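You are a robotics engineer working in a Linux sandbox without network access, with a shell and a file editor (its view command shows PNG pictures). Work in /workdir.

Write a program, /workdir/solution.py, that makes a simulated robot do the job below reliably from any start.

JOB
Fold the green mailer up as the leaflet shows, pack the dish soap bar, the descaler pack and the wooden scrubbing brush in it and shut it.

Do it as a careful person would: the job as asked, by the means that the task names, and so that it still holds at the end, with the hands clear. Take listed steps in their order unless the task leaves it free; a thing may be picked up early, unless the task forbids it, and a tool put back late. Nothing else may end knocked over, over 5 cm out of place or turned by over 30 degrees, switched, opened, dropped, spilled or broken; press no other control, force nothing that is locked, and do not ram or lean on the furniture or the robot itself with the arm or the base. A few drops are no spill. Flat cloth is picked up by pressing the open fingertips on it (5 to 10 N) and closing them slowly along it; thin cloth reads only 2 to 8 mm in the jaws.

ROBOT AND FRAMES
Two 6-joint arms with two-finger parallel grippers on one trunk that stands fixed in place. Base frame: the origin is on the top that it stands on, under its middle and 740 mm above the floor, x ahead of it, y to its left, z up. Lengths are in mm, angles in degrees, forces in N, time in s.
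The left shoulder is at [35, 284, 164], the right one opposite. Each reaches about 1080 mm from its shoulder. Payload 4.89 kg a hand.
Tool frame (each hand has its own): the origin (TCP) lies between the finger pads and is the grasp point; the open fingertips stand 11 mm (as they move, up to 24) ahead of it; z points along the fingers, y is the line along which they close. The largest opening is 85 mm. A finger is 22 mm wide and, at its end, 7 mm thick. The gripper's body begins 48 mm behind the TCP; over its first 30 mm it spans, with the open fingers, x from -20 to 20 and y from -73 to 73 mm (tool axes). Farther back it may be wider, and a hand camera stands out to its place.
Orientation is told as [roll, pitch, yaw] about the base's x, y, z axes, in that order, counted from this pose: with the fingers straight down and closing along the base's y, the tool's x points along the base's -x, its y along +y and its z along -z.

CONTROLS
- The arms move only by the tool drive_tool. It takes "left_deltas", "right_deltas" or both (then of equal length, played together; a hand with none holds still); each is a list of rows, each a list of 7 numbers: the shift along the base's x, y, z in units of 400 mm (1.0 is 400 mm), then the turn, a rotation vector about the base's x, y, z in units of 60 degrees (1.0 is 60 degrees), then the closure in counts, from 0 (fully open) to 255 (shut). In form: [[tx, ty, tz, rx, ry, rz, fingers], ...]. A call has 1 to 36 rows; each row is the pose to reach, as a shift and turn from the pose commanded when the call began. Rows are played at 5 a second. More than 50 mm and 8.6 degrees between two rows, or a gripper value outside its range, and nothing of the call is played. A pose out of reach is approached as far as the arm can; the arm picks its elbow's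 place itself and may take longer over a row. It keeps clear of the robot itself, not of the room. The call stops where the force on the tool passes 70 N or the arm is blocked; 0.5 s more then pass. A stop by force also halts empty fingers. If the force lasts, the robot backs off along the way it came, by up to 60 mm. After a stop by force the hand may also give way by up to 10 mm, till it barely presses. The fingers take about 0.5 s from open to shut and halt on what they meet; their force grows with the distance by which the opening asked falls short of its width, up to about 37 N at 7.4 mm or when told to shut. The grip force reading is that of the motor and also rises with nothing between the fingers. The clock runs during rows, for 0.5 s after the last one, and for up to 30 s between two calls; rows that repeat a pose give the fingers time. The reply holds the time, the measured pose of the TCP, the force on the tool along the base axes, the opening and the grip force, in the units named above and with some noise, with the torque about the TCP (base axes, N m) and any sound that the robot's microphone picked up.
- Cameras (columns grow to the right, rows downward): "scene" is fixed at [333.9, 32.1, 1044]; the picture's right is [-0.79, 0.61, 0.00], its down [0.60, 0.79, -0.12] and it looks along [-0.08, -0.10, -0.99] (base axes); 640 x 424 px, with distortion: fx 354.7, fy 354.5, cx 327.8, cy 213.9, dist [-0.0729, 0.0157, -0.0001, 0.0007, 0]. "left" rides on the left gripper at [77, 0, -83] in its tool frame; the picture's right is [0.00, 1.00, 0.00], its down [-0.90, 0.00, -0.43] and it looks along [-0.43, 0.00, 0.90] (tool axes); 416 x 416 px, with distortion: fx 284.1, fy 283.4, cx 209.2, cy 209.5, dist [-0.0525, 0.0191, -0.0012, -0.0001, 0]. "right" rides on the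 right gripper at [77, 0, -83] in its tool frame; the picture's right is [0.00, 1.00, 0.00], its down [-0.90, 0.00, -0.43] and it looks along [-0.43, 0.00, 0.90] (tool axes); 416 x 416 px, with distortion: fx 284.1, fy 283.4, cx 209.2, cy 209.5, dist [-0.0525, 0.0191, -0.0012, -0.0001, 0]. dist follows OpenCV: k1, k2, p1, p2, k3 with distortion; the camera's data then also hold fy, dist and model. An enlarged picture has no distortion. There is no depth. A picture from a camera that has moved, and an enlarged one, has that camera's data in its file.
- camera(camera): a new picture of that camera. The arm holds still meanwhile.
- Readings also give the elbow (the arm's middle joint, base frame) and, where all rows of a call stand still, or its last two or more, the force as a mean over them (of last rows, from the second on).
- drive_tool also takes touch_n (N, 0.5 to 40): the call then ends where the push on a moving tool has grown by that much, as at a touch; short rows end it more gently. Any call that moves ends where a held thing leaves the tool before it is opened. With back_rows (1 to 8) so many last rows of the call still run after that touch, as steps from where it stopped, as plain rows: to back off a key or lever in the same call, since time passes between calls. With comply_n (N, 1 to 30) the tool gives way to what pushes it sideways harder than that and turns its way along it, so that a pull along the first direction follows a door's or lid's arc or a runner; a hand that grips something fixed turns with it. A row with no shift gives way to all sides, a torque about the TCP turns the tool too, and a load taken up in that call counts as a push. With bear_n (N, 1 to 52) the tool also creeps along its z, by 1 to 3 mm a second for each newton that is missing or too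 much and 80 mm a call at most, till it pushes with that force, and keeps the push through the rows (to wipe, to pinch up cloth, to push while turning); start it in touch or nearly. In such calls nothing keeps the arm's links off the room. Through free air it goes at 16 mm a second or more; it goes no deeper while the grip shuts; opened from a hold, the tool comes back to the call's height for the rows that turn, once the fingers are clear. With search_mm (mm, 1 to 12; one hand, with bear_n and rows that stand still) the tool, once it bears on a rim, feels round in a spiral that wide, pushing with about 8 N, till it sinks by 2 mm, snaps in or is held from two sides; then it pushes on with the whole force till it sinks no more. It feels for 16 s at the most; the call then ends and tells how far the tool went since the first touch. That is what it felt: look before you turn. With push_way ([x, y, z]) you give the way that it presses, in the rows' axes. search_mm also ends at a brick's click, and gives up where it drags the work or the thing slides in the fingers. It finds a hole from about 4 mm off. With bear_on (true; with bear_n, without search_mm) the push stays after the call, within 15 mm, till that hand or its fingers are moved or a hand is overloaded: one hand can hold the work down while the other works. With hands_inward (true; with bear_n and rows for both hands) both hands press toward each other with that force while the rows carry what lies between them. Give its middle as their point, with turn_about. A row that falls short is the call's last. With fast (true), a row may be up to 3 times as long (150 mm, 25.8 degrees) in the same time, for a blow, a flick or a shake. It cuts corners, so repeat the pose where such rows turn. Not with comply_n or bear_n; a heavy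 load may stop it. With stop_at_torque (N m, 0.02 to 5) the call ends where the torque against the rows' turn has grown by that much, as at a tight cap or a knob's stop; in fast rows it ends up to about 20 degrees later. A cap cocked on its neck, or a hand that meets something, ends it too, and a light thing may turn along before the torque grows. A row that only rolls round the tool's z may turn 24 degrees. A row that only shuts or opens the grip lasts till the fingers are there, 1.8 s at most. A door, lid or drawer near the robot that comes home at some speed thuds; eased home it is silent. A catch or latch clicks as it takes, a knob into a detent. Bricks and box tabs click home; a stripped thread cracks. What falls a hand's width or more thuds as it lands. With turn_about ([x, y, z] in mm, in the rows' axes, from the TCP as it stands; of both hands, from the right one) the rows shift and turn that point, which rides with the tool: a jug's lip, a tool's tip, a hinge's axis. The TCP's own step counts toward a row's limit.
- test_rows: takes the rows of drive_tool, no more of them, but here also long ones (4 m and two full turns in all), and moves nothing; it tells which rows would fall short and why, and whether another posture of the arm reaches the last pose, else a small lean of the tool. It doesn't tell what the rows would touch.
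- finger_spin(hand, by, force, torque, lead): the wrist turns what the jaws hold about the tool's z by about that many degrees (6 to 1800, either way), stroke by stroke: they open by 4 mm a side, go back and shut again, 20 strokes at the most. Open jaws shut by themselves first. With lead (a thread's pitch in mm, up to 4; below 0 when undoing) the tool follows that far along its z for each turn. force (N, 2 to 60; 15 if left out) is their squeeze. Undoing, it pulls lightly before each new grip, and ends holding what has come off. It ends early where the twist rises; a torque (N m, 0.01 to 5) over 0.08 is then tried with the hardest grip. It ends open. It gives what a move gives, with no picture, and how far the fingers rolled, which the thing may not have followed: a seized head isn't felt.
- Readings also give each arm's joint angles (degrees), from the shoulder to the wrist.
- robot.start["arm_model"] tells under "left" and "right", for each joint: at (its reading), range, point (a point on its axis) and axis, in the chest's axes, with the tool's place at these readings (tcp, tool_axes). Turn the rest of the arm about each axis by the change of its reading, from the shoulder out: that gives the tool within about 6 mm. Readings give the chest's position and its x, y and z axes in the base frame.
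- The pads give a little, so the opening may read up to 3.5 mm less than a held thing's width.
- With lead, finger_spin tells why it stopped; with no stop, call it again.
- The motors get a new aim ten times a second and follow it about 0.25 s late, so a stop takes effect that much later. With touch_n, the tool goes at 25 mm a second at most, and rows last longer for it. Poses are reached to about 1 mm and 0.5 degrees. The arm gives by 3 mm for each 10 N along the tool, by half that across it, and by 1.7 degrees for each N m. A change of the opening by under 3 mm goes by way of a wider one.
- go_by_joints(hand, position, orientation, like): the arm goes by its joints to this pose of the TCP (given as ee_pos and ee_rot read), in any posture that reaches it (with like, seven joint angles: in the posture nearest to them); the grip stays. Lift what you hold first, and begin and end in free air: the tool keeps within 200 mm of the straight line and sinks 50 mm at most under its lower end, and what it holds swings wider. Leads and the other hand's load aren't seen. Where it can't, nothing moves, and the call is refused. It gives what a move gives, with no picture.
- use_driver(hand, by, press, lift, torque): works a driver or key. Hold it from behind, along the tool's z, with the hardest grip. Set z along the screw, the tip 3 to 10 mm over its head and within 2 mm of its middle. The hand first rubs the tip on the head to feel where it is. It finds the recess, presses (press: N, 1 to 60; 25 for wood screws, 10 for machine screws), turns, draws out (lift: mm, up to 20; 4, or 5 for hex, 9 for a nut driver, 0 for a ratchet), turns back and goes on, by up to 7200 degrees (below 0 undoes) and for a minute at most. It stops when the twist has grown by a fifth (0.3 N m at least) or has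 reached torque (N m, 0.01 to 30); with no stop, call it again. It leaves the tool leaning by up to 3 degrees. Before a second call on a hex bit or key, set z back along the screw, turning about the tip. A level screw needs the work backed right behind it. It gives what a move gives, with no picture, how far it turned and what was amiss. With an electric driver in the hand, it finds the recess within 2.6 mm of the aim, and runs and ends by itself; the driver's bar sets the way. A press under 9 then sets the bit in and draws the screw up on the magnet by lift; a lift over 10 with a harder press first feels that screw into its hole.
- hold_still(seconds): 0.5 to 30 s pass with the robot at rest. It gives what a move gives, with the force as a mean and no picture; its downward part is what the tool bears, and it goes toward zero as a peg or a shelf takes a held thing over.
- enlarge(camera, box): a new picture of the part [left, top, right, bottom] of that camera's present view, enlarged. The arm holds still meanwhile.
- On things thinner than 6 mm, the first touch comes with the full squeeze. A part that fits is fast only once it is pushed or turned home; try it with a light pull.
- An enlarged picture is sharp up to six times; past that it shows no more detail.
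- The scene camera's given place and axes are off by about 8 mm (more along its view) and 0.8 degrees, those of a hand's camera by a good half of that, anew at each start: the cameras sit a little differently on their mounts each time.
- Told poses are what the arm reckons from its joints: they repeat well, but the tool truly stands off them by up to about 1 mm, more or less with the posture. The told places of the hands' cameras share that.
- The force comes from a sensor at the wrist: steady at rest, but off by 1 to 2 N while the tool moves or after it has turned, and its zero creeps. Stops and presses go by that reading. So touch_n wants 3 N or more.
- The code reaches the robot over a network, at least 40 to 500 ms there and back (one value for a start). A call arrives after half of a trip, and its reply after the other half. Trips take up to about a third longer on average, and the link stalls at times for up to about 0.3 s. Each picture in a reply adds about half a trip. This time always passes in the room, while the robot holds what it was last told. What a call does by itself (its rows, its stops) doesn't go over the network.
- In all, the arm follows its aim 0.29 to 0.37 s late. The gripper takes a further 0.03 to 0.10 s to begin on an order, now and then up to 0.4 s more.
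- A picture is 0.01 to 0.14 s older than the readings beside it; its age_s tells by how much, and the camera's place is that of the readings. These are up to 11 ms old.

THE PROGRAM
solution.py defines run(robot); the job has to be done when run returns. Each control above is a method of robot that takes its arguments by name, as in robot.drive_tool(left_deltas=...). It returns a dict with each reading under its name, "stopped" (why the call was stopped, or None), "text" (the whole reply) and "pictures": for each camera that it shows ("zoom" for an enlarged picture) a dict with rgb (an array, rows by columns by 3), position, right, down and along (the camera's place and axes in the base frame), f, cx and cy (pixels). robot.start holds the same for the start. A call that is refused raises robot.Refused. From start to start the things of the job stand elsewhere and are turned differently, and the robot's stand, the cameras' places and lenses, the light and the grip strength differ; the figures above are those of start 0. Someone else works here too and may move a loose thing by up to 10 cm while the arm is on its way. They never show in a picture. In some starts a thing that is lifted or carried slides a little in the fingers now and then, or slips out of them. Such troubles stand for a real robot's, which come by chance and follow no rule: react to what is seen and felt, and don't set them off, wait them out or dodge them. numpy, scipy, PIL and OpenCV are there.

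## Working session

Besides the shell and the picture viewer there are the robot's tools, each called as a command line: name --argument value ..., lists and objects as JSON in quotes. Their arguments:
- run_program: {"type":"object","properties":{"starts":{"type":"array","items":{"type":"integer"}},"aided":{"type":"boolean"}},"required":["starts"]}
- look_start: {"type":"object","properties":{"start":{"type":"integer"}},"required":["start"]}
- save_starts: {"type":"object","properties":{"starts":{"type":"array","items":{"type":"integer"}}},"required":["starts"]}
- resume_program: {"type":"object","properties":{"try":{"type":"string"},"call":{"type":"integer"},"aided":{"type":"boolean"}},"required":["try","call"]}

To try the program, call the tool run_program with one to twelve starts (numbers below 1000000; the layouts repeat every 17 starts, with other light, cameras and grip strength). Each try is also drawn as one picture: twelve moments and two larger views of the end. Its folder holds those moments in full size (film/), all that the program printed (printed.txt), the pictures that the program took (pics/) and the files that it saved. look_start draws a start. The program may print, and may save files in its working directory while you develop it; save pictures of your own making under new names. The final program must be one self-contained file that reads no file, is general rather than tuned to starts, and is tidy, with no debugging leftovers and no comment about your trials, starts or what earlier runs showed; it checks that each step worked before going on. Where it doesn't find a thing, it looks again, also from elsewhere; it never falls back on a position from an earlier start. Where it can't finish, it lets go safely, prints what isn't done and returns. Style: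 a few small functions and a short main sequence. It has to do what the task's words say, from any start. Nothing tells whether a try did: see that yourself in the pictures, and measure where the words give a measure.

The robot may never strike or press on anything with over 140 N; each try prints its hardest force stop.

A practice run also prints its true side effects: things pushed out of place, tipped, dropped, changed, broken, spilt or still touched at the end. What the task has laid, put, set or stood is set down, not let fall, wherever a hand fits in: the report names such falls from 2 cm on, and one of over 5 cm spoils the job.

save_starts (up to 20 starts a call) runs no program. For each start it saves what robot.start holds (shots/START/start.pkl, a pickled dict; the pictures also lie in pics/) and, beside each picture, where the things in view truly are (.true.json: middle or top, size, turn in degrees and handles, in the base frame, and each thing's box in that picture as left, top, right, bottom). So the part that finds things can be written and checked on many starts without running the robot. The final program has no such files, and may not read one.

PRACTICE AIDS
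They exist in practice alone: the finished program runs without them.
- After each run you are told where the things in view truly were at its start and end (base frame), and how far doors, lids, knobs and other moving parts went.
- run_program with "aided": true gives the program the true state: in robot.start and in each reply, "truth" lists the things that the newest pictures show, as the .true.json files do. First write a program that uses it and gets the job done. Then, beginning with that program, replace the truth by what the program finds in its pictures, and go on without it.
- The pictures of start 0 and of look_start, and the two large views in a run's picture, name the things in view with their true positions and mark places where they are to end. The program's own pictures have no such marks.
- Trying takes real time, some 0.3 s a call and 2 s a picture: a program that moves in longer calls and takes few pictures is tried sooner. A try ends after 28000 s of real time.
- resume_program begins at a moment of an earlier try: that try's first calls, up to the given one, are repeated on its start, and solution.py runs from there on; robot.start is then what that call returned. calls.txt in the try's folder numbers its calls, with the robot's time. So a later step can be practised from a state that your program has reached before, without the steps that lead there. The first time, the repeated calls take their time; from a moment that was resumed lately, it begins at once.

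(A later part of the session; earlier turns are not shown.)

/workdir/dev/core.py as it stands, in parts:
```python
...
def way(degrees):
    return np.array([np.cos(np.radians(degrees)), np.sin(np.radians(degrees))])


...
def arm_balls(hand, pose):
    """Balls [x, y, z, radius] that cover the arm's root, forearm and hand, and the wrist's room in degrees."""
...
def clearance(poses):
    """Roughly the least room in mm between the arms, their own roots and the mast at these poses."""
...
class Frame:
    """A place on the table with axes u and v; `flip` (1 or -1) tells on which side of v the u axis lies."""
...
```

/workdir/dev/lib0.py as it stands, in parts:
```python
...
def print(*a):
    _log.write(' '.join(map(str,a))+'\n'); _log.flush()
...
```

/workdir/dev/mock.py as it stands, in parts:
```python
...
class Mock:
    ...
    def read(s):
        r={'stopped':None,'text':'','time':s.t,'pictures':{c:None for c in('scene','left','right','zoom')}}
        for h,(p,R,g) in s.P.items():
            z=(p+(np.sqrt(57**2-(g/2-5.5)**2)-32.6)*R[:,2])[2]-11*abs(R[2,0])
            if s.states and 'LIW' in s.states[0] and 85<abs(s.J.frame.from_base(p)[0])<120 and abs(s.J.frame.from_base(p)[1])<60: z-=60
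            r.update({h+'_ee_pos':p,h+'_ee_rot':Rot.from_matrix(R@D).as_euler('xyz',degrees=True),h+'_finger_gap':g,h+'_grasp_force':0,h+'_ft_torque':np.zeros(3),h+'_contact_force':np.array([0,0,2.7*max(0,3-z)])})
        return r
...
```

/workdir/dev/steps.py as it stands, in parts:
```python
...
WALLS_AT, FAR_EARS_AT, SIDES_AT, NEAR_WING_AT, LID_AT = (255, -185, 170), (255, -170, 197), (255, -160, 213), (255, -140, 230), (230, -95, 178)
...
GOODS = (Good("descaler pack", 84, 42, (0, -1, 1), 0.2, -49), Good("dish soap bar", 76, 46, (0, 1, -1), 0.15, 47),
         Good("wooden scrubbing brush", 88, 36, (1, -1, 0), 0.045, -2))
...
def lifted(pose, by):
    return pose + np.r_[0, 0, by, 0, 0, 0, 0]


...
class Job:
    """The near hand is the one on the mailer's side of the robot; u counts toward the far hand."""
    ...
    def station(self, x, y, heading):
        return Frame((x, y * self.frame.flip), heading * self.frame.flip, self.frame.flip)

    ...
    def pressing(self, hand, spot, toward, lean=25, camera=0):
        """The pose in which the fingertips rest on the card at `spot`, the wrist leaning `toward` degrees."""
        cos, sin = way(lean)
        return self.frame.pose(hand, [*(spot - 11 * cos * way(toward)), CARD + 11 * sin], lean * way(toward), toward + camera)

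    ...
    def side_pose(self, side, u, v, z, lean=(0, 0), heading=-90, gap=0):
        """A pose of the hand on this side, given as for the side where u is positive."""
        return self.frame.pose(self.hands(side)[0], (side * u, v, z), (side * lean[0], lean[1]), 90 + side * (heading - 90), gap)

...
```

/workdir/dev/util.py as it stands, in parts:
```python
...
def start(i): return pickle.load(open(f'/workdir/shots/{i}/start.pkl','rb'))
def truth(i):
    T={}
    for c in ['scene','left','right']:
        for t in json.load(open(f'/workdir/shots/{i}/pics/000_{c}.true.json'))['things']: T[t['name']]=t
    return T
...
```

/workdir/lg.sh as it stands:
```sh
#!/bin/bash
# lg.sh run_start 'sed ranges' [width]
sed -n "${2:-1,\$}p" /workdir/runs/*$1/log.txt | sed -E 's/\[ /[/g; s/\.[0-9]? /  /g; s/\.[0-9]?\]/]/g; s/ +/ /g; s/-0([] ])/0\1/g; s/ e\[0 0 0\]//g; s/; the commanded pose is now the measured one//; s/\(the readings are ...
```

run_program --starts '[6,7,8,15,10,11,12,13,14]' --aided true

```text
start 6: the program ran to its end; ended at 790 s after 248 calls; force stops 0; side effects: none; picture: runs/031_start6/film.png
truly, at the start (base frame, mm): green mailer middle [179.0, -128.0, 2.0], turned 124.0 degrees; dish soap bar middle [348.0, 272.0, 18.0], turned 87.0 degrees; green mailer inside top [176.0, -130.0, 3.0], turned 124.0 degrees; descaler pack middle [205.0, 287.0, 18.0], turned 82.0 degrees; wooden scrubbing brush middle [277.0, 280.0, 19.0], turned 81.0 degrees; green mailer left front ear middle [321.0, -179.0, 2.0], turned to -0.0 degrees (shut 90.0, open 0.0); green mailer front wall middle [254.0, -78.0, 2.0], turned to 0.0 degrees (shut 90.0, open 0.0); green mailer left wall top middle [271.0, -265.0, 2.0], turned to 0.0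 degrees (shut 90.0, open 0.0); green mailer left inner wall middle [290.0, -293.0, 2.0], turned to 0.0 degrees (shut 90.0, open 0.0); green mailer left outer wall middle [252.0, -236.0, 2.0], turned to -0.0 degrees (shut 90.0, open 0.0)
truly, at the end (base frame, mm): green mailer left wall top middle [229.0, -191.0, 64.0], turned to 93.2 degrees (shut 90.0, open 0.0); bread board middle [277.0, 280.0, 5.0], turned 84.0 degrees; green mailer left outer wall middle [229.0, -194.0, 33.0], turned to 89.6 degrees (shut 90.0, open 0.0); green mailer left lid wing middle [229.0, -183.0, 39.0], turned to 89.0 degrees (shut 90.0, open 0.0); green mailer left inner wall middle [230.0, -187.0, 33.0], turned to 86.2 degrees (shut 90.0, open 0.0); green mailer right wall top middle [233.0, -1.0, 64.0], turned to 92.4 degrees (shut 90.0, open 0.0); green mailer front wall middle [291.0, -97.0, 33.0], turned to 89.0 degrees (shut 90.0, open 0.0); green mailer tuck flap middle [288.0, -97.0, 32.0], turned to 88.6 degrees (shut 90.0, open 0.0); green mailer lid middle [231.0, -96.0, 62.0], turned to 91.0 degrees (shut 90.0, open 0.0); green mailer right outer wall middle [233.0, 3.0, 33.0], turned to 89.6 degrees (shut 90.0, open 0.0); green mailer right lid wing middle [233.0, -8.0, 39.0], turned to 89.0 degrees (shut 90.0, open 0.0); green mailer right inner wall middle [233.0, -4.0, 33.0], turned to 86.9 degrees (shut 90.0, open 0.0); green mailer back wall middle [173.0, -95.0, 33.0], turned to 91.2 degrees (shut 90.0, open 0.0)
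truly, parts that move: green mailer left front ear turns from 90 (shut) to 0 (open) degrees: -0 at the start, -20.9 to 160.9 on the way, 89.5 at the end; green mailer front wall turns from 90 (shut) to 0 (open) degrees: 0 at the start, 0 to 143.9 on the way, 89 at the end; green mailer left wall top turns from 90 (shut) to 0 (open) degrees: 0 at the start, 0 to 99.3 on the way, 93.2 at the end; green mailer left inner wall turns from 90 (shut) to 0 (open) degrees: 0 at the start, 0 to 99 on the way, 86.2 at the end; green mailer left outer wall turns from 90 (shut) to 0 (open) degrees: -0 at the start, -0 to 90.4 on the way, 89.6 at the end; green mailer back wall turns from 90 (shut) to 0 (open) degrees: -0 at the start, -0.1 to 139.2 on the way, 91.2 at the end; green mailer right outer wall turns from 90 (shut) to 0 (open) degrees: -0 at the start, -0.2 to 90.4 on the way, 89.6 at the end; green mailer right back ear turns from 90 (shut) to 0 (open) degrees: 0 at the start, -6.8 to 160.5 on the way, 89.5 at the end

start 7: the program ran to its end; ended at 593 s after 199 calls; force stops 0; side effects: pc board is still touched; picture: runs/031_start7/film.png
truly, at the start (base frame, mm): green mailer middle [278.0, -245.0, 2.0], turned 114.0 degrees; dish soap bar middle [312.0, 215.0, 18.0], turned 50.0 degrees; green mailer inside top [275.0, -246.0, 3.0], turned 114.0 degrees; descaler pack middle [207.0, 314.0, 18.0], turned 45.0 degrees; wooden scrubbing brush middle [260.0, 264.0, 19.0], turned 44.0 degrees; green mailer left front ear middle [409.0, -319.0, 2.0], turned to -0.0 degrees (shut 90.0, open 0.0); green mailer front wall middle [361.0, -208.0, 2.0], turned to 0.0 degrees (shut 90.0, open 0.0); green mailer right front ear middle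 [310.0, -98.0, 2.0], turned to -0.0 degrees (shut 90.0, open 0.0); green mailer left outer wall middle [331.0, -364.0, 2.0], turned to -0.0 degrees (shut 90.0, open 0.0)
truly, at the end (base frame, mm): green mailer middle [230.0, -97.0, 2.0], turned 88.0 degrees; dish soap bar middle [312.0, 215.0, 18.0], turned 50.0 degrees; green mailer inside top [226.0, -96.0, 3.0], turned 88.0 degrees; descaler pack middle [207.0, 314.0, 17.0], turned 45.0 degrees; wooden scrubbing brush middle [263.0, 261.0, 18.0], turned 44.0 degrees; bread board middle [260.0, 264.0, 4.0], turned 47.0 degrees; green mailer right outer wall middle [233.0, 2.0, 33.0], turned to 89.5 degrees (shut 90.0, open 0.0); green mailer right wall top middle [233.0, -1.0, 64.0], turned to 92.7 degrees (shut 90.0, open 0.0); green mailer left lid wing middle [183.0, -184.0, 124.0], turned to 85.9 degrees (shut 90.0, open 0.0); green mailer left wall top middle [227.0, -192.0, 64.0], turned to 93.1 degrees (shut 90.0, open 0.0); green mailer right lid wing middle [189.0, -7.0, 124.0], turned to 86.7 degrees (shut 90.0, open 0.0); green mailer left outer wall middle [227.0, -195.0, 33.0], turned to 89.6 degrees (shut 90.0, open 0.0); green mailer left inner wall middle [227.0, -188.0, 33.0], turned to 86.3 degrees (shut 90.0, open 0.0); green mailer tuck flap middle [160.0, -94.0, 207.0], turned to 3.5 degrees (shut 90.0, open 0.0); green mailer front wall middle [290.0, -99.0, 33.0], turned to 88.9 degrees (shut 90.0, open 0.0); green mailer lid middle [163.0, -94.0, 122.0], turned to 2.1 degrees (shut 90.0, open 0.0)
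truly, parts that move: green mailer left front ear turns from 90 (shut) to 0 (open) degrees: -0 at the start, -21.9 to 163 on the way, 89.5 at the end; green mailer front wall turns from 90 (shut) to 0 (open) degrees: 0 at the start, 0 to 144.3 on the way, 88.9 at the end; green mailer right front ear turns from 90 (shut) to 0 (open) degrees: -0 at the start, -21.9 to 158.7 on the way, 89.5 at the end; green mailer left outer wall turns from 90 (shut) to 0 (open) degrees: -0 at the start, -0 to 90.4 on the way, 89.6 at the end; green mailer left wall top turns from 90 (shut) to 0 (open) degrees: 0 at the start, 0 to 99 on the way, 93.1 at the end; green mailer left inner wall turns from 90 (shut) to 0 (open) degrees: 0 at the start, 0 to 109.8 on the way, 86.3 at the end; green mailer left back ear turns from 90 (shut) to 0 (open) degrees: 0 at the start, -1.1 to 159.3 on the way, 89.5 at the end; green mailer back wall turns from 90 (shut) to 0 (open) degrees: -0 at the start, -0.1 to 139.2 on the way, 86.5 at the end
Trying again: the fingers did not get down beside the descaler pack.
Trying again: the fingers did not get down beside the descaler pack.
Trying again: the fingers did not get down beside the descaler pack.
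not done: pack the descaler pack the fingers did not get down beside the descaler pack

start 8: the program ran to its end; ended at 765 s after 246 calls; force stops 0; side effects: none; picture: runs/031_start8/film.png
truly, at the start (base frame, mm): green mailer middle [274.0, -239.0, 2.0], turned 70.0 degrees; dish soap bar middle [282.0, 239.0, 18.0], turned 142.0 degrees; green mailer inside top [270.0, -237.0, 3.0], turned 70.0 degrees; descaler pack middle [188.0, 131.0, 18.0], turned 137.0 degrees; wooden scrubbing brush middle [235.0, 185.0, 19.0], turned 136.0 degrees; green mailer front wall middle [358.0, -270.0, 2.0], turned to 0.0 degrees (shut 90.0, open 0.0); green mailer right front ear middle [400.0, -156.0, 2.0], turned to -0.0 degrees (shut 90.0, open 0.0); green mailer left front ear middle [315.0, -383.0, 2.0], turned to -0.0 degrees (shut 90.0, open 0.0)
truly, at the end (base frame, mm): green mailer left wall top middle [230.0, -190.0, 64.0], turned to 93.0 degrees (shut 90.0, open 0.0); bread board middle [235.0, 185.0, 5.0], turned 139.0 degrees; green mailer left outer wall middle [230.0, -194.0, 33.0], turned to 89.6 degrees (shut 90.0, open 0.0); green mailer left lid wing middle [230.0, -183.0, 39.0], turned to 89.0 degrees (shut 90.0, open 0.0); green mailer left inner wall middle [230.0, -187.0, 33.0], turned to 86.4 degrees (shut 90.0, open 0.0); green mailer right wall top middle [235.0, 0.0, 65.0], turned to 90.2 degrees (shut 90.0, open 0.0); green mailer front wall middle [292.0, -97.0, 33.0], turned to 89.1 degrees (shut 90.0, open 0.0); green mailer tuck flap middle [289.0, -97.0, 32.0], turned to 88.5 degrees (shut 90.0, open 0.0); green mailer lid middle [232.0, -95.0, 62.0], turned to 91.1 degrees (shut 90.0, open 0.0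); green mailer right outer wall middle [235.0, 3.0, 33.0], turned to 89.6 degrees (shut 90.0, open 0.0); green mailer right lid wing middle [235.0, -8.0, 39.0], turned to 89.0 degrees (shut 90.0, open 0.0); green mailer right inner wall middle [235.0, -4.0, 34.0], turned to 89.1 degrees (shut 90.0, open 0.0); green mailer back wall middle [174.0, -94.0, 33.0], turned to 91.2 degrees (shut 90.0, open 0.0)
truly, parts that move: green mailer front wall turns from 90 (shut) to 0 (open) degrees: 0 at the start, 0 to 142.9 on the way, 89.1 at the end; green mailer right front ear turns from 90 (shut) to 0 (open) degrees: -0 at the start, -18.2 to 159 on the way, 89.5 at the end; green mailer left front ear turns from 90 (shut) to 0 (open) degrees: -0 at the start, -18.2 to 161.5 on the way, 89.5 at the end; green mailer left outer wall turns from 90 (shut) to 0 (open) degrees: -0 at the start, -0 to 90.4 on the way, 89.6 at the end; green mailer left wall top turns from 90 (shut) to 0 (open) degrees: 0 at the start, 0 to 98.7 on the way, 93 at the end; green mailer back wall turns from 90 (shut) to 0 (open) degrees: -0 at the start, -0.1 to 139.2 on the way, 91.2 at the end; green mailer right outer wall turns from 90 (shut) to 0 (open) degrees: -0 at the start, -0.2 to 90.4 on the way, 89.6 at the end; green mailer left back ear turns from 90 (shut) to 0 (open) degrees: 0 at the start, -1.2 to 159.1 on the way, 89.5 at the end

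start 15: the program ran to its end; ended at 711 s after 248 calls; force stops 0; side effects: none; picture: runs/031_start15/film.png
truly, at the start (base frame, mm): green mailer middle [146.0, 243.0, 2.0], turned -110.0 degrees; dish soap bar middle [98.0, -180.0, 18.0], turned -133.0 degrees; green mailer inside top [150.0, 242.0, 3.0], turned -110.0 degrees; descaler pack middle [197.0, -285.0, 18.0], turned -138.0 degrees; wooden scrubbing brush middle [148.0, -233.0, 19.0], turned -139.0 degrees; mailer leaflet middle [551.0, -4.0, 133.0], turned -87.0 degrees; green mailer tuck flap middle [395.0, 153.0, 2.0], turned to -0.0 degrees (shut 90.0, open 0.0); green mailer left lid wing middle [353.0, 285.0, 2.0], turned to 0.0 degrees (shut 90.0, open 0.0)
truly, at the end (base frame, mm): mailer leaflet middle [560.0, -4.0, 133.0], turned -89.0 degrees; green mailer right wall top middle [229.0, 192.0, 64.0], turned to 93.2 degrees (shut 90.0, open 0.0); green mailer right inner wall middle [230.0, 188.0, 33.0], turned to 86.2 degrees (shut 90.0, open 0.0); green mailer left wall top middle [233.0, 2.0, 64.0], turned to 92.8 degrees (shut 90.0, open 0.0); green mailer front wall middle [292.0, 98.0, 33.0], turned to 87.0 degrees (shut 90.0, open 0.0); green mailer lid middle [231.0, 97.0, 62.0], turned to 91.0 degrees (shut 90.0, open 0.0); green mailer left outer wall middle [234.0, -2.0, 33.0], turned to 89.6 degrees (shut 90.0, open 0.0); green mailer left lid wing middle [233.0, 9.0, 39.0], turned to 89.0 degrees (shut 90.0, open 0.0); bread board middle [148.0, -233.0, 5.0], turned -136.0 degrees; green mailer back wall middle [173.0, 96.0, 33.0], turned to 91.2 degrees (shut 90.0, open 0.0)
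truly, parts that move: green mailer tuck flap turns from 90 (shut) to 0 (open) degrees: -0 at the start, -28.5 to 105.7 on the way, 88.5 at the end; green mailer left lid wing turns from 90 (shut) to 0 (open) degrees: 0 at the start, 0 to 95.2 on the way, 89 at the end; green mailer left back ear turns from 90 (shut) to 0 (open) degrees: 0 at the start, -6.1 to 158.3 on the way, 89.5 at the end; green mailer lid turns from 90 (shut) to 0 (open) degrees: -0 at the start, -7.5 to 91 on the way, 91 at the end; green mailer back wall turns from 90 (shut) to 0 (open) degrees: -0 at the start, -0.1 to 138.6 on the way, 91.2 at the end; green mailer left inner wall turns from 90 (shut) to 0 (open) degrees: 0 at the start, 0 to 107 on the way, 86.5 at the end; green mailer left outer wall turns from 90 (shut) to 0 (open) degrees: -0 at the start, -0.2 to 90.4 on the way, 89.6 at the end; green mailer right back ear turns from 90 (shut) to 0 (open) degrees: 0 at the start, -1.3 to 159.7 on the way, 89.5 at the end

start 10: the program ran to its end; ended at 722 s after 246 calls; force stops 0; side effects: none; picture: runs/031_start10/film.png
truly, at the start (base frame, mm): green mailer middle [276.0, -243.0, 2.0], turned 88.0 degrees; dish soap bar middle [136.0, 128.0, 18.0], turned -13.0 degrees; green mailer inside top [272.0, -243.0, 3.0], turned 88.0 degrees; descaler pack middle [175.0, 267.0, 18.0], turned -18.0 degrees; wooden scrubbing brush middle [156.0, 198.0, 19.0], turned -19.0 degrees; green mailer left front ear middle [360.0, -368.0, 2.0], turned to -0.0 degrees (shut 90.0, open 0.0); green mailer front wall middle [367.0, -247.0, 2.0], turned to 0.0 degrees (shut 90.0, open 0.0)
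truly, at the end (base frame, mm): green mailer left wall top middle [228.0, -189.0, 64.0], turned to 92.8 degrees (shut 90.0, open 0.0); green mailer left outer wall middle [228.0, -192.0, 33.0], turned to 89.6 degrees (shut 90.0, open 0.0); green mailer left lid wing middle [227.0, -181.0, 39.0], turned to 89.0 degrees (shut 90.0, open 0.0); green mailer left inner wall middle [228.0, -185.0, 33.0], turned to 86.5 degrees (shut 90.0, open 0.0); green mailer right wall top middle [232.0, 1.0, 64.0], turned to 91.4 degrees (shut 90.0, open 0.0); green mailer front wall middle [289.0, -95.0, 33.0], turned to 88.8 degrees (shut 90.0, open 0.0); green mailer tuck flap middle [286.0, -95.0, 32.0], turned to 88.6 degrees (shut 90.0, open 0.0); green mailer right outer wall middle [232.0, 5.0, 33.0], turned to 89.6 degrees (shut 90.0, open 0.0); green mailer lid middle [230.0, -94.0, 62.0], turned to 91.0 degrees (shut 90.0, open 0.0); green mailer right lid wing middle [231.0, -6.0, 39.0], turned to 89.0 degrees (shut 90.0, open 0.0); green mailer right inner wall middle [232.0, -2.0, 33.0], turned to 87.9 degrees (shut 90.0, open 0.0); bread board middle [156.0, 198.0, 5.0], turned -16.0 degrees; green mailer back wall middle [171.0, -92.0, 33.0], turned to 91.2 degrees (shut 90.0, open 0.0)
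truly, parts that move: green mailer left front ear turns from 90 (shut) to 0 (open) degrees: -0 at the start, -14.8 to 162.7 on the way, 89.5 at the end; green mailer front wall turns from 90 (shut) to 0 (open) degrees: 0 at the start, 0 to 142 on the way, 88.8 at the end; green mailer left outer wall turns from 90 (shut) to 0 (open) degrees: -0 at the start, -0 to 90.6 on the way, 89.6 at the end; green mailer left wall top turns from 90 (shut) to 0 (open) degrees: 0 at the start, 0 to 97.7 on the way, 92.8 at the end; green mailer left inner wall turns from 90 (shut) to 0 (open) degrees: 0 at the start, 0 to 109.4 on the way, 86.5 at the end; green mailer right front ear turns from 90 (shut) to 0 (open) degrees: -0 at the start, -14.8 to 161.3 on the way, 89.5 at the end; green mailer back wall turns from 90 (shut) to 0 (open) degrees: -0 at the start, -0.1 to 139.5 on the way, 91.2 at the end; green mailer lid turns from 90 (shut) to 0 (open) degrees: -0 at the start, -9 to 91 on the way, 91 at the end

start 11: the program ran to its end; ended at 721 s after 248 calls; force stops 0; side effects: none; picture: runs/031_start11/film.png
truly, at the start (base frame, mm): green mailer middle [180.0, -98.0, 2.0], turned 111.0 degrees; dish soap bar middle [262.0, 300.0, 18.0], turned 171.0 degrees; green mailer inside top [176.0, -99.0, 3.0], turned 111.0 degrees; descaler pack middle [232.0, 159.0, 18.0], turned 166.0 degrees; wooden scrubbing brush middle [247.0, 230.0, 19.0], turned 165.0 degrees; green mailer left front ear middle [306.0, -180.0, 2.0], turned to -0.0 degrees (shut 90.0, open 0.0); green mailer front wall middle [264.0, -66.0, 2.0], turned to 0.0 degrees (shut 90.0, open 0.0)
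truly, at the end (base frame, mm): green mailer left wall top middle [228.0, -191.0, 64.0], turned to 93.3 degrees (shut 90.0, open 0.0); bread board middle [247.0, 230.0, 5.0], turned 168.0 degrees; green mailer left outer wall middle [228.0, -195.0, 33.0], turned to 89.6 degrees (shut 90.0, open 0.0); green mailer left lid wing middle [227.0, -183.0, 39.0], turned to 89.0 degrees (shut 90.0, open 0.0); green mailer left inner wall middle [228.0, -187.0, 33.0], turned to 86.0 degrees (shut 90.0, open 0.0); green mailer right wall top middle [231.0, -1.0, 65.0], turned to 90.4 degrees (shut 90.0, open 0.0); green mailer front wall middle [289.0, -97.0, 33.0], turned to 88.5 degrees (shut 90.0, open 0.0); green mailer tuck flap middle [286.0, -97.0, 32.0], turned to 88.5 degrees (shut 90.0, open 0.0); green mailer lid middle [229.0, -96.0, 62.0], turned to 91.1 degrees (shut 90.0, open 0.0); green mailer right outer wall middle [231.0, 2.0, 33.0], turned to 89.6 degrees (shut 90.0, open 0.0); green mailer right lid wing middle [230.0, -9.0, 39.0], turned to 89.0 degrees (shut 90.0, open 0.0); green mailer right inner wall middle [231.0, -5.0, 34.0], turned to 89.0 degrees (shut 90.0, open 0.0); green mailer back wall middle [171.0, -95.0, 33.0], turned to 91.2 degrees (shut 90.0, open 0.0)
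truly, parts that move: green mailer left front ear turns from 90 (shut) to 0 (open) degrees: -0 at the start, -21.6 to 162.2 on the way, 89.5 at the end; green mailer front wall turns from 90 (shut) to 0 (open) degrees: 0 at the start, 0 to 144.2 on the way, 88.5 at the end; green mailer left inner wall turns from 90 (shut) to 0 (open) degrees: 0 at the start, 0 to 104.7 on the way, 86 at the end; green mailer left wall top turns from 90 (shut) to 0 (open) degrees: 0 at the start, 0 to 96.3 on the way, 93.3 at the end; green mailer left outer wall turns from 90 (shut) to 0 (open) degrees: -0 at the start, -0 to 90.6 on the way, 89.6 at the end; green mailer back wall turns from 90 (shut) to 0 (open) degrees: -0 at the start, -0.1 to 139.5 on the way, 91.2 at the end; green mailer right outer wall turns from 90 (shut) to 0 (open) degrees: -0 at the start, -0.5 to 90.4 on the way, 89.6 at the end; green mailer right back ear turns from 90 (shut) to 0 (open) degrees: 0 at the start, -7.2 to 156.9 on the way, 89.5 at the end

start 12: the program ran to its end; ended at 669 s after 284 calls; force stops 1, the hardest at 70 N; side effects: parcel is still touched; parcel left side is still touched; parcel left inner is still touched; picture: runs/031_start12/film.png
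truly, at the start (base frame, mm): green mailer middle [218.0, -169.0, 2.0], turned 56.0 degrees; dish soap bar middle [268.0, 202.0, 18.0], turned 59.0 degrees; green mailer inside top [215.0, -166.0, 3.0], turned 56.0 degrees; descaler pack middle [149.0, 283.0, 18.0], turned 54.0 degrees; wooden scrubbing brush middle [209.0, 243.0, 19.0], turned 53.0 degrees; green mailer right front ear middle [360.0, -117.0, 2.0], turned to -0.0 degrees (shut 90.0, open 0.0); green mailer right inner wall middle [329.0, -3.0, 2.0], turned to 0.0 degrees (shut 90.0, open 0.0); green mailer right wall top middle [310.0, -31.0, 2.0], turned to -0.0 degrees (shut 90.0, open 0.0); green mailer right outer wall middle [290.0, -60.0, 2.0], turned to -0.0 degrees (shut 90.0, open 0.0); green mailer front wall middle [293.0, -219.0, 2.0], turned to 0.0 degrees (shut 90.0, open 0.0); bread board middle [209.0, 243.0, 5.0], turned 56.0 degrees
truly, at the end (base frame, mm): green mailer middle [258.0, -160.0, 2.0], turned 123.0 degrees; dish soap bar middle [268.0, 202.0, 18.0], turned 59.0 degrees; green mailer inside top [255.0, -162.0, 3.0], turned 123.0 degrees; descaler pack middle [149.0, 283.0, 18.0], turned 54.0 degrees; wooden scrubbing brush middle [209.0, 243.0, 19.0], turned 53.0 degrees; green mailer left inner wall middle [308.0, -237.0, 33.0], turned to 87.9 degrees (shut 90.0, open 0.0); green mailer left outer wall middle [311.0, -243.0, 33.0], turned to 89.7 degrees (shut 90.0, open 0.0); green mailer left front ear middle [339.0, -221.0, 34.0], turned to 89.5 degrees (shut 90.0, open 0.0); green mailer left wall top middle [309.0, -240.0, 64.0], turned to 92.6 degrees (shut 90.0, open 0.0); green mailer front wall middle [310.0, -127.0, 33.0], turned to 84.9 degrees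 (shut 90.0, open 0.0); green mailer back wall middle [206.0, -193.0, 33.0], turned to 84.9 degrees (shut 90.0, open 0.0); green mailer left lid wing middle [265.0, -286.0, 122.0], turned to 11.4 degrees (shut 90.0, open 0.0); green mailer tuck flap middle [202.0, -196.0, 207.0], turned to 3.3 degrees (shut 90.0, open 0.0); green mailer lid middle [202.0, -196.0, 122.0], turned to 3.7 degrees (shut 90.0, open 0.0); green mailer right lid wing middle [143.0, -102.0, 122.0], turned to 0.4 degrees (shut 90.0, open 0.0); green mailer right back ear middle [175.0, -96.0, 34.0], turned to 81.2 degrees (shut 90.0, open 0.0)
truly, parts that move: green mailer right front ear turns from 90 (shut) to 0 (open) degrees: -0 at the start, -22.9 to 99.9 on the way, 58.2 at the end; green mailer right inner wall turns from 90 (shut) to 0 (open) degrees: 0 at the start, -0.6 to 11.7 on the way, -0.5 at the end; green mailer right wall top turns from 90 (shut) to 0 (open) degrees: -0 at the start, -0 to 54.5 on the way, 36.2 at the end; green mailer right outer wall turns from 90 (shut) to 0 (open) degrees: -0 at the start, -0.2 to 23.2 on the way, 5.9 at the end; green mailer front wall turns from 90 (shut) to 0 (open) degrees: 0 at the start, 0 to 144.7 on the way, 84.9 at the end; green mailer left front ear turns from 90 (shut) to 0 (open) degrees: -0 at the start, -22.9 to 160.3 on the way, 89.5 at the end; green mailer back wall turns from 90 (shut) to 0 (open) degrees: -0 at the start, -0.1 to 138.9 on the way, 84.9 at the end; green mailer right back ear turns from 90 (shut) to 0 (open) degrees: 0 at the start, -6.6 to 158.6 on the way, 81.2 at the end
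Trying again: the side wall's tabs did not click home.
Trying again: a hand could not get to its place.
Trying again: the side wall's tabs did not click home.
not done: roll in the far side wall the side wall's tabs did not click home

start 13: the program ran to its end; ended at 731 s after 249 calls; force stops 0; side effects: none; picture: runs/031_start13/film.png
truly, at the start (base frame, mm): green mailer middle [231.0, -191.0, 2.0], turned 62.0 degrees; dish soap bar middle [154.0, 226.0, 18.0], turned -62.0 degrees; green mailer inside top [228.0, -189.0, 3.0], turned 62.0 degrees; descaler pack middle [284.0, 288.0, 18.0], turned -67.0 degrees; wooden scrubbing brush middle [219.0, 257.0, 19.0], turned -68.0 degrees; green mailer right front ear middle [367.0, -125.0, 2.0], turned to -0.0 degrees (shut 90.0, open 0.0); green mailer front wall middle [311.0, -233.0, 2.0], turned to 0.0 degrees (shut 90.0, open 0.0); green mailer right wall top middle [308.0, -45.0, 2.0], turned to 0.0 degrees (shut 90.0, open 0.0); green mailer right outer wall middle [292.0, -76.0, 2.0], turned to -0.0 degrees (shut 90.0, open 0.0); green mailer right inner wall middle [324.0, -15.0, 2.0], turned to 0.0 degrees (shut 90.0, open 0.0)
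truly, at the end (base frame, mm): green mailer left wall top middle [228.0, -188.0, 64.0], turned to 93.2 degrees (shut 90.0, open 0.0); green mailer left outer wall middle [228.0, -191.0, 33.0], turned to 89.6 degrees (shut 90.0, open 0.0); green mailer left lid wing middle [227.0, -180.0, 39.0], turned to 89.0 degrees (shut 90.0, open 0.0); green mailer left inner wall middle [228.0, -184.0, 33.0], turned to 86.2 degrees (shut 90.0, open 0.0); bread board middle [219.0, 257.0, 5.0], turned -65.0 degrees; green mailer right wall top middle [235.0, 2.0, 64.0], turned to 92.3 degrees (shut 90.0, open 0.0); green mailer front wall middle [291.0, -95.0, 33.0], turned to 89.1 degrees (shut 90.0, open 0.0); green mailer tuck flap middle [288.0, -95.0, 32.0], turned to 88.5 degrees (shut 90.0, open 0.0); green mailer right outer wall middle [235.0, 5.0, 33.0], turned to 89.6 degrees (shut 90.0, open 0.0); green mailer lid middle [231.0, -93.0, 62.0], turned to 91.1 degrees (shut 90.0, open 0.0); green mailer right lid wing middle [234.0, -6.0, 39.0], turned to 89.0 degrees (shut 90.0, open 0.0); green mailer right inner wall middle [234.0, -2.0, 33.0], turned to 87.1 degrees (shut 90.0, open 0.0); green mailer back wall middle [173.0, -91.0, 33.0], turned to 91.2 degrees (shut 90.0, open 0.0)
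truly, parts that move: green mailer right front ear turns from 90 (shut) to 0 (open) degrees: -0 at the start, -19.1 to 161.1 on the way, 89.5 at the end; green mailer front wall turns from 90 (shut) to 0 (open) degrees: 0 at the start, 0 to 143.3 on the way, 89.1 at the end; green mailer right wall top turns from 90 (shut) to 0 (open) degrees: 0 at the start, 0 to 96.6 on the way, 92.3 at the end; green mailer right outer wall turns from 90 (shut) to 0 (open) degrees: -0 at the start, -0.2 to 90.4 on the way, 89.6 at the end; green mailer right inner wall turns from 90 (shut) to 0 (open) degrees: 0 at the start, 0 to 110.7 on the way, 87.1 at the end; green mailer left front ear turns from 90 (shut) to 0 (open) degrees: -0 at the start, -19.1 to 159.3 on the way, 89.5 at the end; green mailer back wall turns from 90 (shut) to 0 (open) degrees: -0 at the start, -0.1 to 138.7 on the way, 91.2 at the end; green mailer left back ear turns from 90 (shut) to 0 (open) degrees: 0 at the start, -1.1 to 160.8 on the way, 89.5 at the end

start 14: the program ran to its end; ended at 695 s after 245 calls; force stops 0; side effects: none; picture: runs/031_start14/film.png
truly, at the start (base frame, mm): green mailer middle [279.0, -209.0, 2.0], turned 55.0 degrees; dish soap bar middle [224.0, 119.0, 18.0], turned -76.0 degrees; green mailer inside top [276.0, -207.0, 3.0], turned 55.0 degrees; descaler pack middle [366.0, 145.0, 18.0], turned -81.0 degrees; wooden scrubbing brush middle [295.0, 132.0, 19.0], turned -82.0 degrees; green mailer right inner wall middle [394.0, -46.0, 2.0], turned to 0.0 degrees (shut 90.0, open 0.0); bread board middle [295.0, 132.0, 5.0], turned -79.0 degrees; green mailer right wall top middle [374.0, -74.0, 2.0], turned to 0.0 degrees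 (shut 90.0, open 0.0); green mailer right outer wall middle [354.0, -103.0, 2.0], turned to -0.0 degrees (shut 90.0, open 0.0); green mailer right front ear middle [422.0, -162.0, 2.0], turned to -0.0 degrees (shut 90.0, open 0.0); green mailer front wall middle [353.0, -261.0, 2.0], turned to 0.0 degrees (shut 90.0, open 0.0); green mailer right back ear middle [276.0, -58.0, 2.0], turned to 0.0 degrees (shut 90.0, open 0.0)
truly, at the end (base frame, mm): bread board middle [292.0, 139.0, 5.0], turned -83.0 degrees; green mailer left wall top middle [226.0, -191.0, 64.0], turned to 92.9 degrees (shut 90.0, open 0.0); green mailer left outer wall middle [226.0, -194.0, 33.0], turned to 89.6 degrees (shut 90.0, open 0.0); green mailer left lid wing middle [226.0, -183.0, 39.0], turned to 89.0 degrees (shut 90.0, open 0.0); green mailer left inner wall middle [226.0, -187.0, 33.0], turned to 86.5 degrees (shut 90.0, open 0.0); green mailer right wall top middle [231.0, 0.0, 64.0], turned to 92.7 degrees (shut 90.0, open 0.0); green mailer front wall middle [288.0, -97.0, 33.0], turned to 89.1 degrees (shut 90.0, open 0.0); green mailer tuck flap middle [285.0, -97.0, 32.0], turned to 88.5 degrees (shut 90.0, open 0.0); green mailer lid middle [228.0, -95.0, 62.0], turned to 91.1 degrees (shut 90.0, open 0.0); green mailer right outer wall middle [231.0, 3.0, 33.0], turned to 89.6 degrees (shut 90.0, open 0.0); green mailer right lid wing middle [230.0, -8.0, 39.0], turned to 89.0 degrees (shut 90.0, open 0.0); green mailer right inner wall middle [231.0, -4.0, 33.0], turned to 86.7 degrees (shut 90.0, open 0.0); green mailer back wall middle [170.0, -94.0, 33.0], turned to 91.2 degrees (shut 90.0, open 0.0)
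truly, parts that move: green mailer right inner wall turns from 90 (shut) to 0 (open) degrees: 0 at the start, 0 to 109.7 on the way, 86.7 at the end; green mailer right wall top turns from 90 (shut) to 0 (open) degrees: 0 at the start, 0 to 97.3 on the way, 92.7 at the end; green mailer right outer wall turns from 90 (shut) to 0 (open) degrees: -0 at the start, -0.2 to 90.4 on the way, 89.6 at the end; green mailer right front ear turns from 90 (shut) to 0 (open) degrees: -0 at the start, -20.9 to 160.3 on the way, 89.5 at the end; green mailer front wall turns from 90 (shut) to 0 (open) degrees: 0 at the start, 0 to 143.9 on the way, 89.1 at the end; green mailer right back ear turns from 90 (shut) to 0 (open) degrees: 0 at the start, -6.6 to 160.8 on the way, 89.5 at the end; green mailer left front ear turns from 90 (shut) to 0 (open) degrees: -0 at the start, -20.9 to 162.1 on the way, 89.5 at the end; green mailer left outer wall turns from 90 (shut) to 0 (open) degrees: -0 at the start, -0 to 90.5 on the way, 89.6 at the end
```

```bash
cd /workdir; python sum.py 031_
```

```text
031_start6 END [-50 3 12] [51 2 12] [ 0 1 13] 91.0 88.6 89.0 89.0
031_start7 10#166 FAIL the fingers did not get down beside the descaler pack ; 10#177 FAIL the fingers did not get down beside the descaler pack ; 10#188 FAIL the fingers did not get down beside the descaler pack ; 10#199 FAIL the fingers did not get down beside the descaler pack
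031_start8 END [-55 4 12] [53 1 12] [-2 0 13] 91.1 88.5 89.0 89.0
031_start10 6#104 see mailer [1.5, 4.2, 0.3] ; 7#133 see mailer [0.9, 5.3, 0.5] ; END [-52 7 12] [55 0 12] [ 0 3 13] 91.0 88.6 89.0 89.0
031_start11 10#173 see pack [-0.5, -0.5, -3.0] ; 11#190 see bar [3.5, 1.2, 0.4] ; END [-51 6 12] [53 1 12] [ 0 4 13] 91.1 88.5 89.0 89.0
031_start12 4#50 row 13 (right hand): the force on the tool passed its limit at 70 N ; 7#158 FAIL the side wall's tabs did not click home ; 7#163 see mailer [-90.2, 1.4, -1.0] ; 7#164 right hand out of reach, approached as far as the arm can: row 30 (row 30: joint 6 at its end (1 is at the shoulder); short by 22.0 mm and 1.0 degrees ; 7#164 FAIL a hand could not get to its place ; 7#169 see mailer [8.5, 1.3, 0.3] ; 7#225 FAIL the side wall's tabs did not click home ; 7#284 FAIL the side wall's tabs did not click home
031_start13 4#54 see mailer [3.1, 0.7, -0.1] ; END [-55 6 12] [53 0 12] [-3 0 13] 91.1 88.5 89.0 89.0
031_start14 END [-52 4 12] [50 4 12] [-2 2 13] 91.1 88.5 89.0 89.0
031_start15 6#105 see mailer [-2.2, 3.3, -0.7] ; 7#134 see mailer [-1.7, 3.2, 0.3] ; 10#165 leaflet[560,-4,133],-89,0 ; 11#176 see bar [-1.2, 0.9, 3.2] ; END [-51 -1 12] [54 -1 12] [ 0 0 13] 91.0 88.5 89.0 89.0
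```

```bash
cd /workdir; ./lg.sh 031_start12 '/^#45 /,/^#54 /' 220; ./lg.sh 031_start7 '/^#162 /,/^#167 /' 260; for d in runs/03[01]*; do echo -n "${d#*start}: "; ./lg.sh ${d#runs/} '/== 4/,/== 5/' | grep -E "hold_down<ears|^#[0-9]+ ears" | grep -oE "R (e\[[^]]*\] g0 )?F\[[^]]*\]" | sed -E 's/R.*F//' | tr '\n' ' '; echo; done;  ./lg.sh 031_start6 '/^#95 /,/^#103 /' | sed -E 's/ L F\[[^]]*\]//;s/<side_wall//'; for d in runs/031*; do echo -n "${d#*start}: "; grep -c "roll_in" $d/log.txt; done | tr '\n' ' '
```

```text
#45 fly<hold_down L g0 F[0 3 0 ] R g0 F[1 -3 -4] |
#46 hold_down<ears L g0 F[0 2 0] R e[0 0 14 ] g0 F[4 10 43 ] |
#47 ears L g0 F[0 4 0] R F[4 9 42] | RBE159
#48 ears L g0 F[0 5 -1 ] R F[4 9 42] | BW77 RBE82
#49 fly<ears L g0 F[0 6 0] R F[4 8 42] |
#50 ears L e[45 9 1] g0 F[0 7 1] R F[1 -2 -1] | FW89 RFE100 ['stopped in row 13 (right hand): the force on the tool passed its limit at 70 N ']
#51 ears L e[1 0 0] g0 F[0 6 0] R F[0 -3 -2] | FW80 RFE70
#52 fly<view L e[0 0 0 ] g76 F[0 0 0] R e[0 0 -1] g45 F[0 0 0] |
#53 fly<view L e[1 0 0] g82 F[0 -1 0] R e[0 0 -1] g50 F[0 1 0] |
#54 view<look left |
#162 view<find left |
 SEE pack 0,296 [205,9 313,3] 46,5 err [0,3 1,2] 1,5 
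#163 fly<view L g85 F[0 0 -1 ] R e[0 0 -1] g49 F[0 -1 0] |
#164 view<find left |
 SEE pack 0,354 [206, 313,5] 45,9 err [0,4 1, ] 0,9 
#165 fly<pick L g65 F[2 0 0 ] R F[0 0 0] |
#166 lower<pick L e[0 0 19] g66 F[0 0 0] R F[0 0 0] | ["stopped in row 7 (left hand): the force on the tool changed by as much as was asked; the commanded pose now lies on the row's line, as far along as the tool got"]
 FAIL the fingers did not get down beside the descaler pack
#167 let_go L g84 F[0 0 0] R F[0 0 0] | brush[263,262,19],44,0
1: [-1 6 49] [-1 5 49] [-1 5 48] [-2 3 49 ] [-3 3 48] 
15: 
3: [0 12 47] [0 11 47] [0 11 47] [0 10 46] [0 10 45] 
4: [4 14 46] [3 13 46] [3 12 46] [3 10 45] [3 9 45 ] 
5: [2 9 50] [2 8 50] [2 8 49] [1 6 49] [1 5 48] 
6: [3 14 47] [3 14 47] [3 13 47] [3 11 46] [3 11 46] 
7: [3 16 51] [3 15 50] [4 13 50] [3 11 50] [3 11 50] 
8: 
9: [8 7 48] [8 6 47] [7 6 48 ] [7 4 47] [6 4 47] 
10: [6 11 52] [6 11 52] [6 10 52] [5 9 52] [5 8 51] 
11: [8 11 53] [7 11 54] [7 11 54] [6 8 52] [6 8 52] 
12: [4 10 43 ] [4 9 42] [4 9 42] [1 -2 -1] [0 -3 -2] 
13: [3 18 48] [3 17 49 ] [3 18 49] [2 16 48] [2 16 48] 
14: [1 6 47] [1 6 47] [1 6 47] [1 4 47] [1 4 47] 
15: 
6: [3 15 48] [3 14 47] [3 13 48] [3 11 47] [3 11 47 ] 
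7: [5 12 50] [4 13 51 ] [4 13 51] [4 11 50] [4 10 49] 
8: [5 15 49] [4 14 49] [4 14 49] [4 13 49 ] [4 12 48] 
#95 roll_in R e[-1 0 1] g19 F[-5 0 2] | LIW99 LWT72
#96 roll_in R e[0 0 0 ] g13 F[0 -1 -1 ] | LWT81 ['heard: click, click', 'stopped in row 2 (right hand): the held thing left the tool']
#97 roll_in L e[-1 -1 10] g2 F[3 -2 22] R g13 F[0 -1 0] |
#98 roll_in R g13 F[-1 -1 0] |
#99 roll_in R g13 F[-1 -1 0] |
#100 roll_in R g35 F[0 -1 0] |
#101 roll_in R g0 F[0 -2 0] |
#102 roll_in R e[0 0 7] g0 F[4 2 24] | LIW84 LWT95
#103 roll_in R g0 F[0 -1 0] |
10: 26 11: 26 12: 130 13: 27 14: 27 15: 27 6: 29 7: 27 8: 26 
```

```bash
cd /workdir/dev; ls ../runs/031_start12/film | tr '\n' ' '; grep -E "^#(49|50|51) " ../runs/031_start12/log.txt | cut -c1-120; sed -n 48,52p ../runs/031_start12/calls.txt; cat > t4.py <<'E'
import util,numpy as np
exec(open('core.py').read()+open('sight.py').read()+open('steps.py').read())
class R: start=util.start(0)
J=Job(R); J.frame=J.station(*FAR_EARS_AT); side=1
hold=J.pressing('right', (-55, -3), 180, 15, 5)
for u, v, lean, toward in ((135, -92, 18, -90), (135, -50, 18, -70), (122, -28, 18, -40), (92, -20, 15, -10), (66, -25, 10, 0), (57, -34, 8, 10)):
    p=J.side_pose(side, u, v, 13, lean * way(toward)); a,b=(np.vstack(arm_balls(h,q)[:3]) for h,q in (('left',p),('right',hold)))
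    print(round((cdist(a[:,:3],b[:,:3])-a[:,3:]-b[:,3]).min()),round(clearance({'right':hold})),end='; ')
for i in range(17):
    T=util.truth(i); hand='left' if T['green mailer']['centre'][1]<0 else 'right'
    for good in GOODS:
        found=Frame(T[good.name]['centre'],T[good.name]['yaw'],1); o=[]
        for cap in (22,10):
            plans=[]
            for heading, lean, tilt, twist in product((90, -90), (10, 18, 26), (0, 10, -10), (0, 10, -10)):
                pose = found.pose(hand, (0, 0, 40), (tilt, lean * np.sign(heading)), heading + twist, good.width + 24)
                r=clearance({hand: lifted(pose, -30)})
                plans.append((min(cap,r) - 0.3 * (lean + abs(twist)) - 0.8 * abs(tilt), round(r),lean, tilt,twist))
            o.append(max(plans)[1:])
        if o[0][1:]!=(10,0,0): print(i,good.name[:4],o)
E
python t4.py
```

```text
00_0s.png 01_21s.png 02_46s.png 03_84s.png 04_115s.png 05_158s.png 06_211s.png 07_269s.png 08_334s.png 09_443s.png 10_547s.png 11_669s.png #49 t155 fly<ears L e[-0.5 -0.1 -0.1] g0.0 F[ 0.6 6.4 -0.9] R F[ 4.1 8.5 42.7] |
#50 t158 ears L e[45.1 9.1 1.8] g0.0 F[0.9 7.1 1.2] R F[ 1.3 -2.1 -1.6] | FW89 RFE100 ['stopped in row 13 (right hand): 
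#51 t162 ears L e[ 1.4 -0.7 -0.7] g0.0 F[ 0.2 6.5 -0.9] R F[ 0.9 -3.2 -2.7] | FW80 RFE70
48 150.6 s drive_tool
49 155.4 s drive_tool
50 158.4 s drive_tool
51 161.5 s drive_tool
52 170.2 s drive_tool
127 23; 117 23; 103 23; 69 23; 38 23; 30 23; 0 desc [(48, 10, 0, -10), (18, 10, 0, 0)]
1 dish [(32, 10, -10, 0), (12, 26, 0, 0)]
2 dish [(18, 26, 0, 0), (18, 26, 0, 0)]
2 wood [(41, 18, 0, 0), (19, 10, 0, 0)]
3 dish [(31, 10, 0, -10), (31, 10, 0, -10)]
4 dish [(23, 26, 0, -10), (23, 26, 0, -10)]
5 dish [(17, 10, 0, -10), (17, 10, 0, -10)]
5 wood [(40, 10, 0, 10), (10, 10, 0, 0)]
6 desc [(26, 26, 0, 0), (26, 26, 0, 0)]
7 desc [(32, 26, 10, 0), (19, 18, 10, 0)]
8 desc [(20, 10, 0, -10), (15, 10, 0, 0)]
10 desc [(28, 18, 0, -10), (28, 18, 0, -10)]
10 wood [(35, 10, 0, 10), (19, 10, 0, 0)]
11 dish [(36, 10, 0, -10), (16, 10, 0, 0)]
11 wood [(16, 10, 0, 10), (16, 10, 0, 10)]
12 desc [(13, 26, 10, 0), (13, 26, 10, 0)]
12 wood [(20, 26, 0, 0), (20, 26, 0, 0)]
15 desc [(35, 18, 0, 0), (35, 18, 0, 0)]
15 dish [(16, 10, 0, -10), (16, 10, 0, -10)]
15 wood [(47, 18, 0, 10), (13, 10, 0, 0)]
16 dish [(39, 18, 0, 0), (39, 18, 0, 0)]
```

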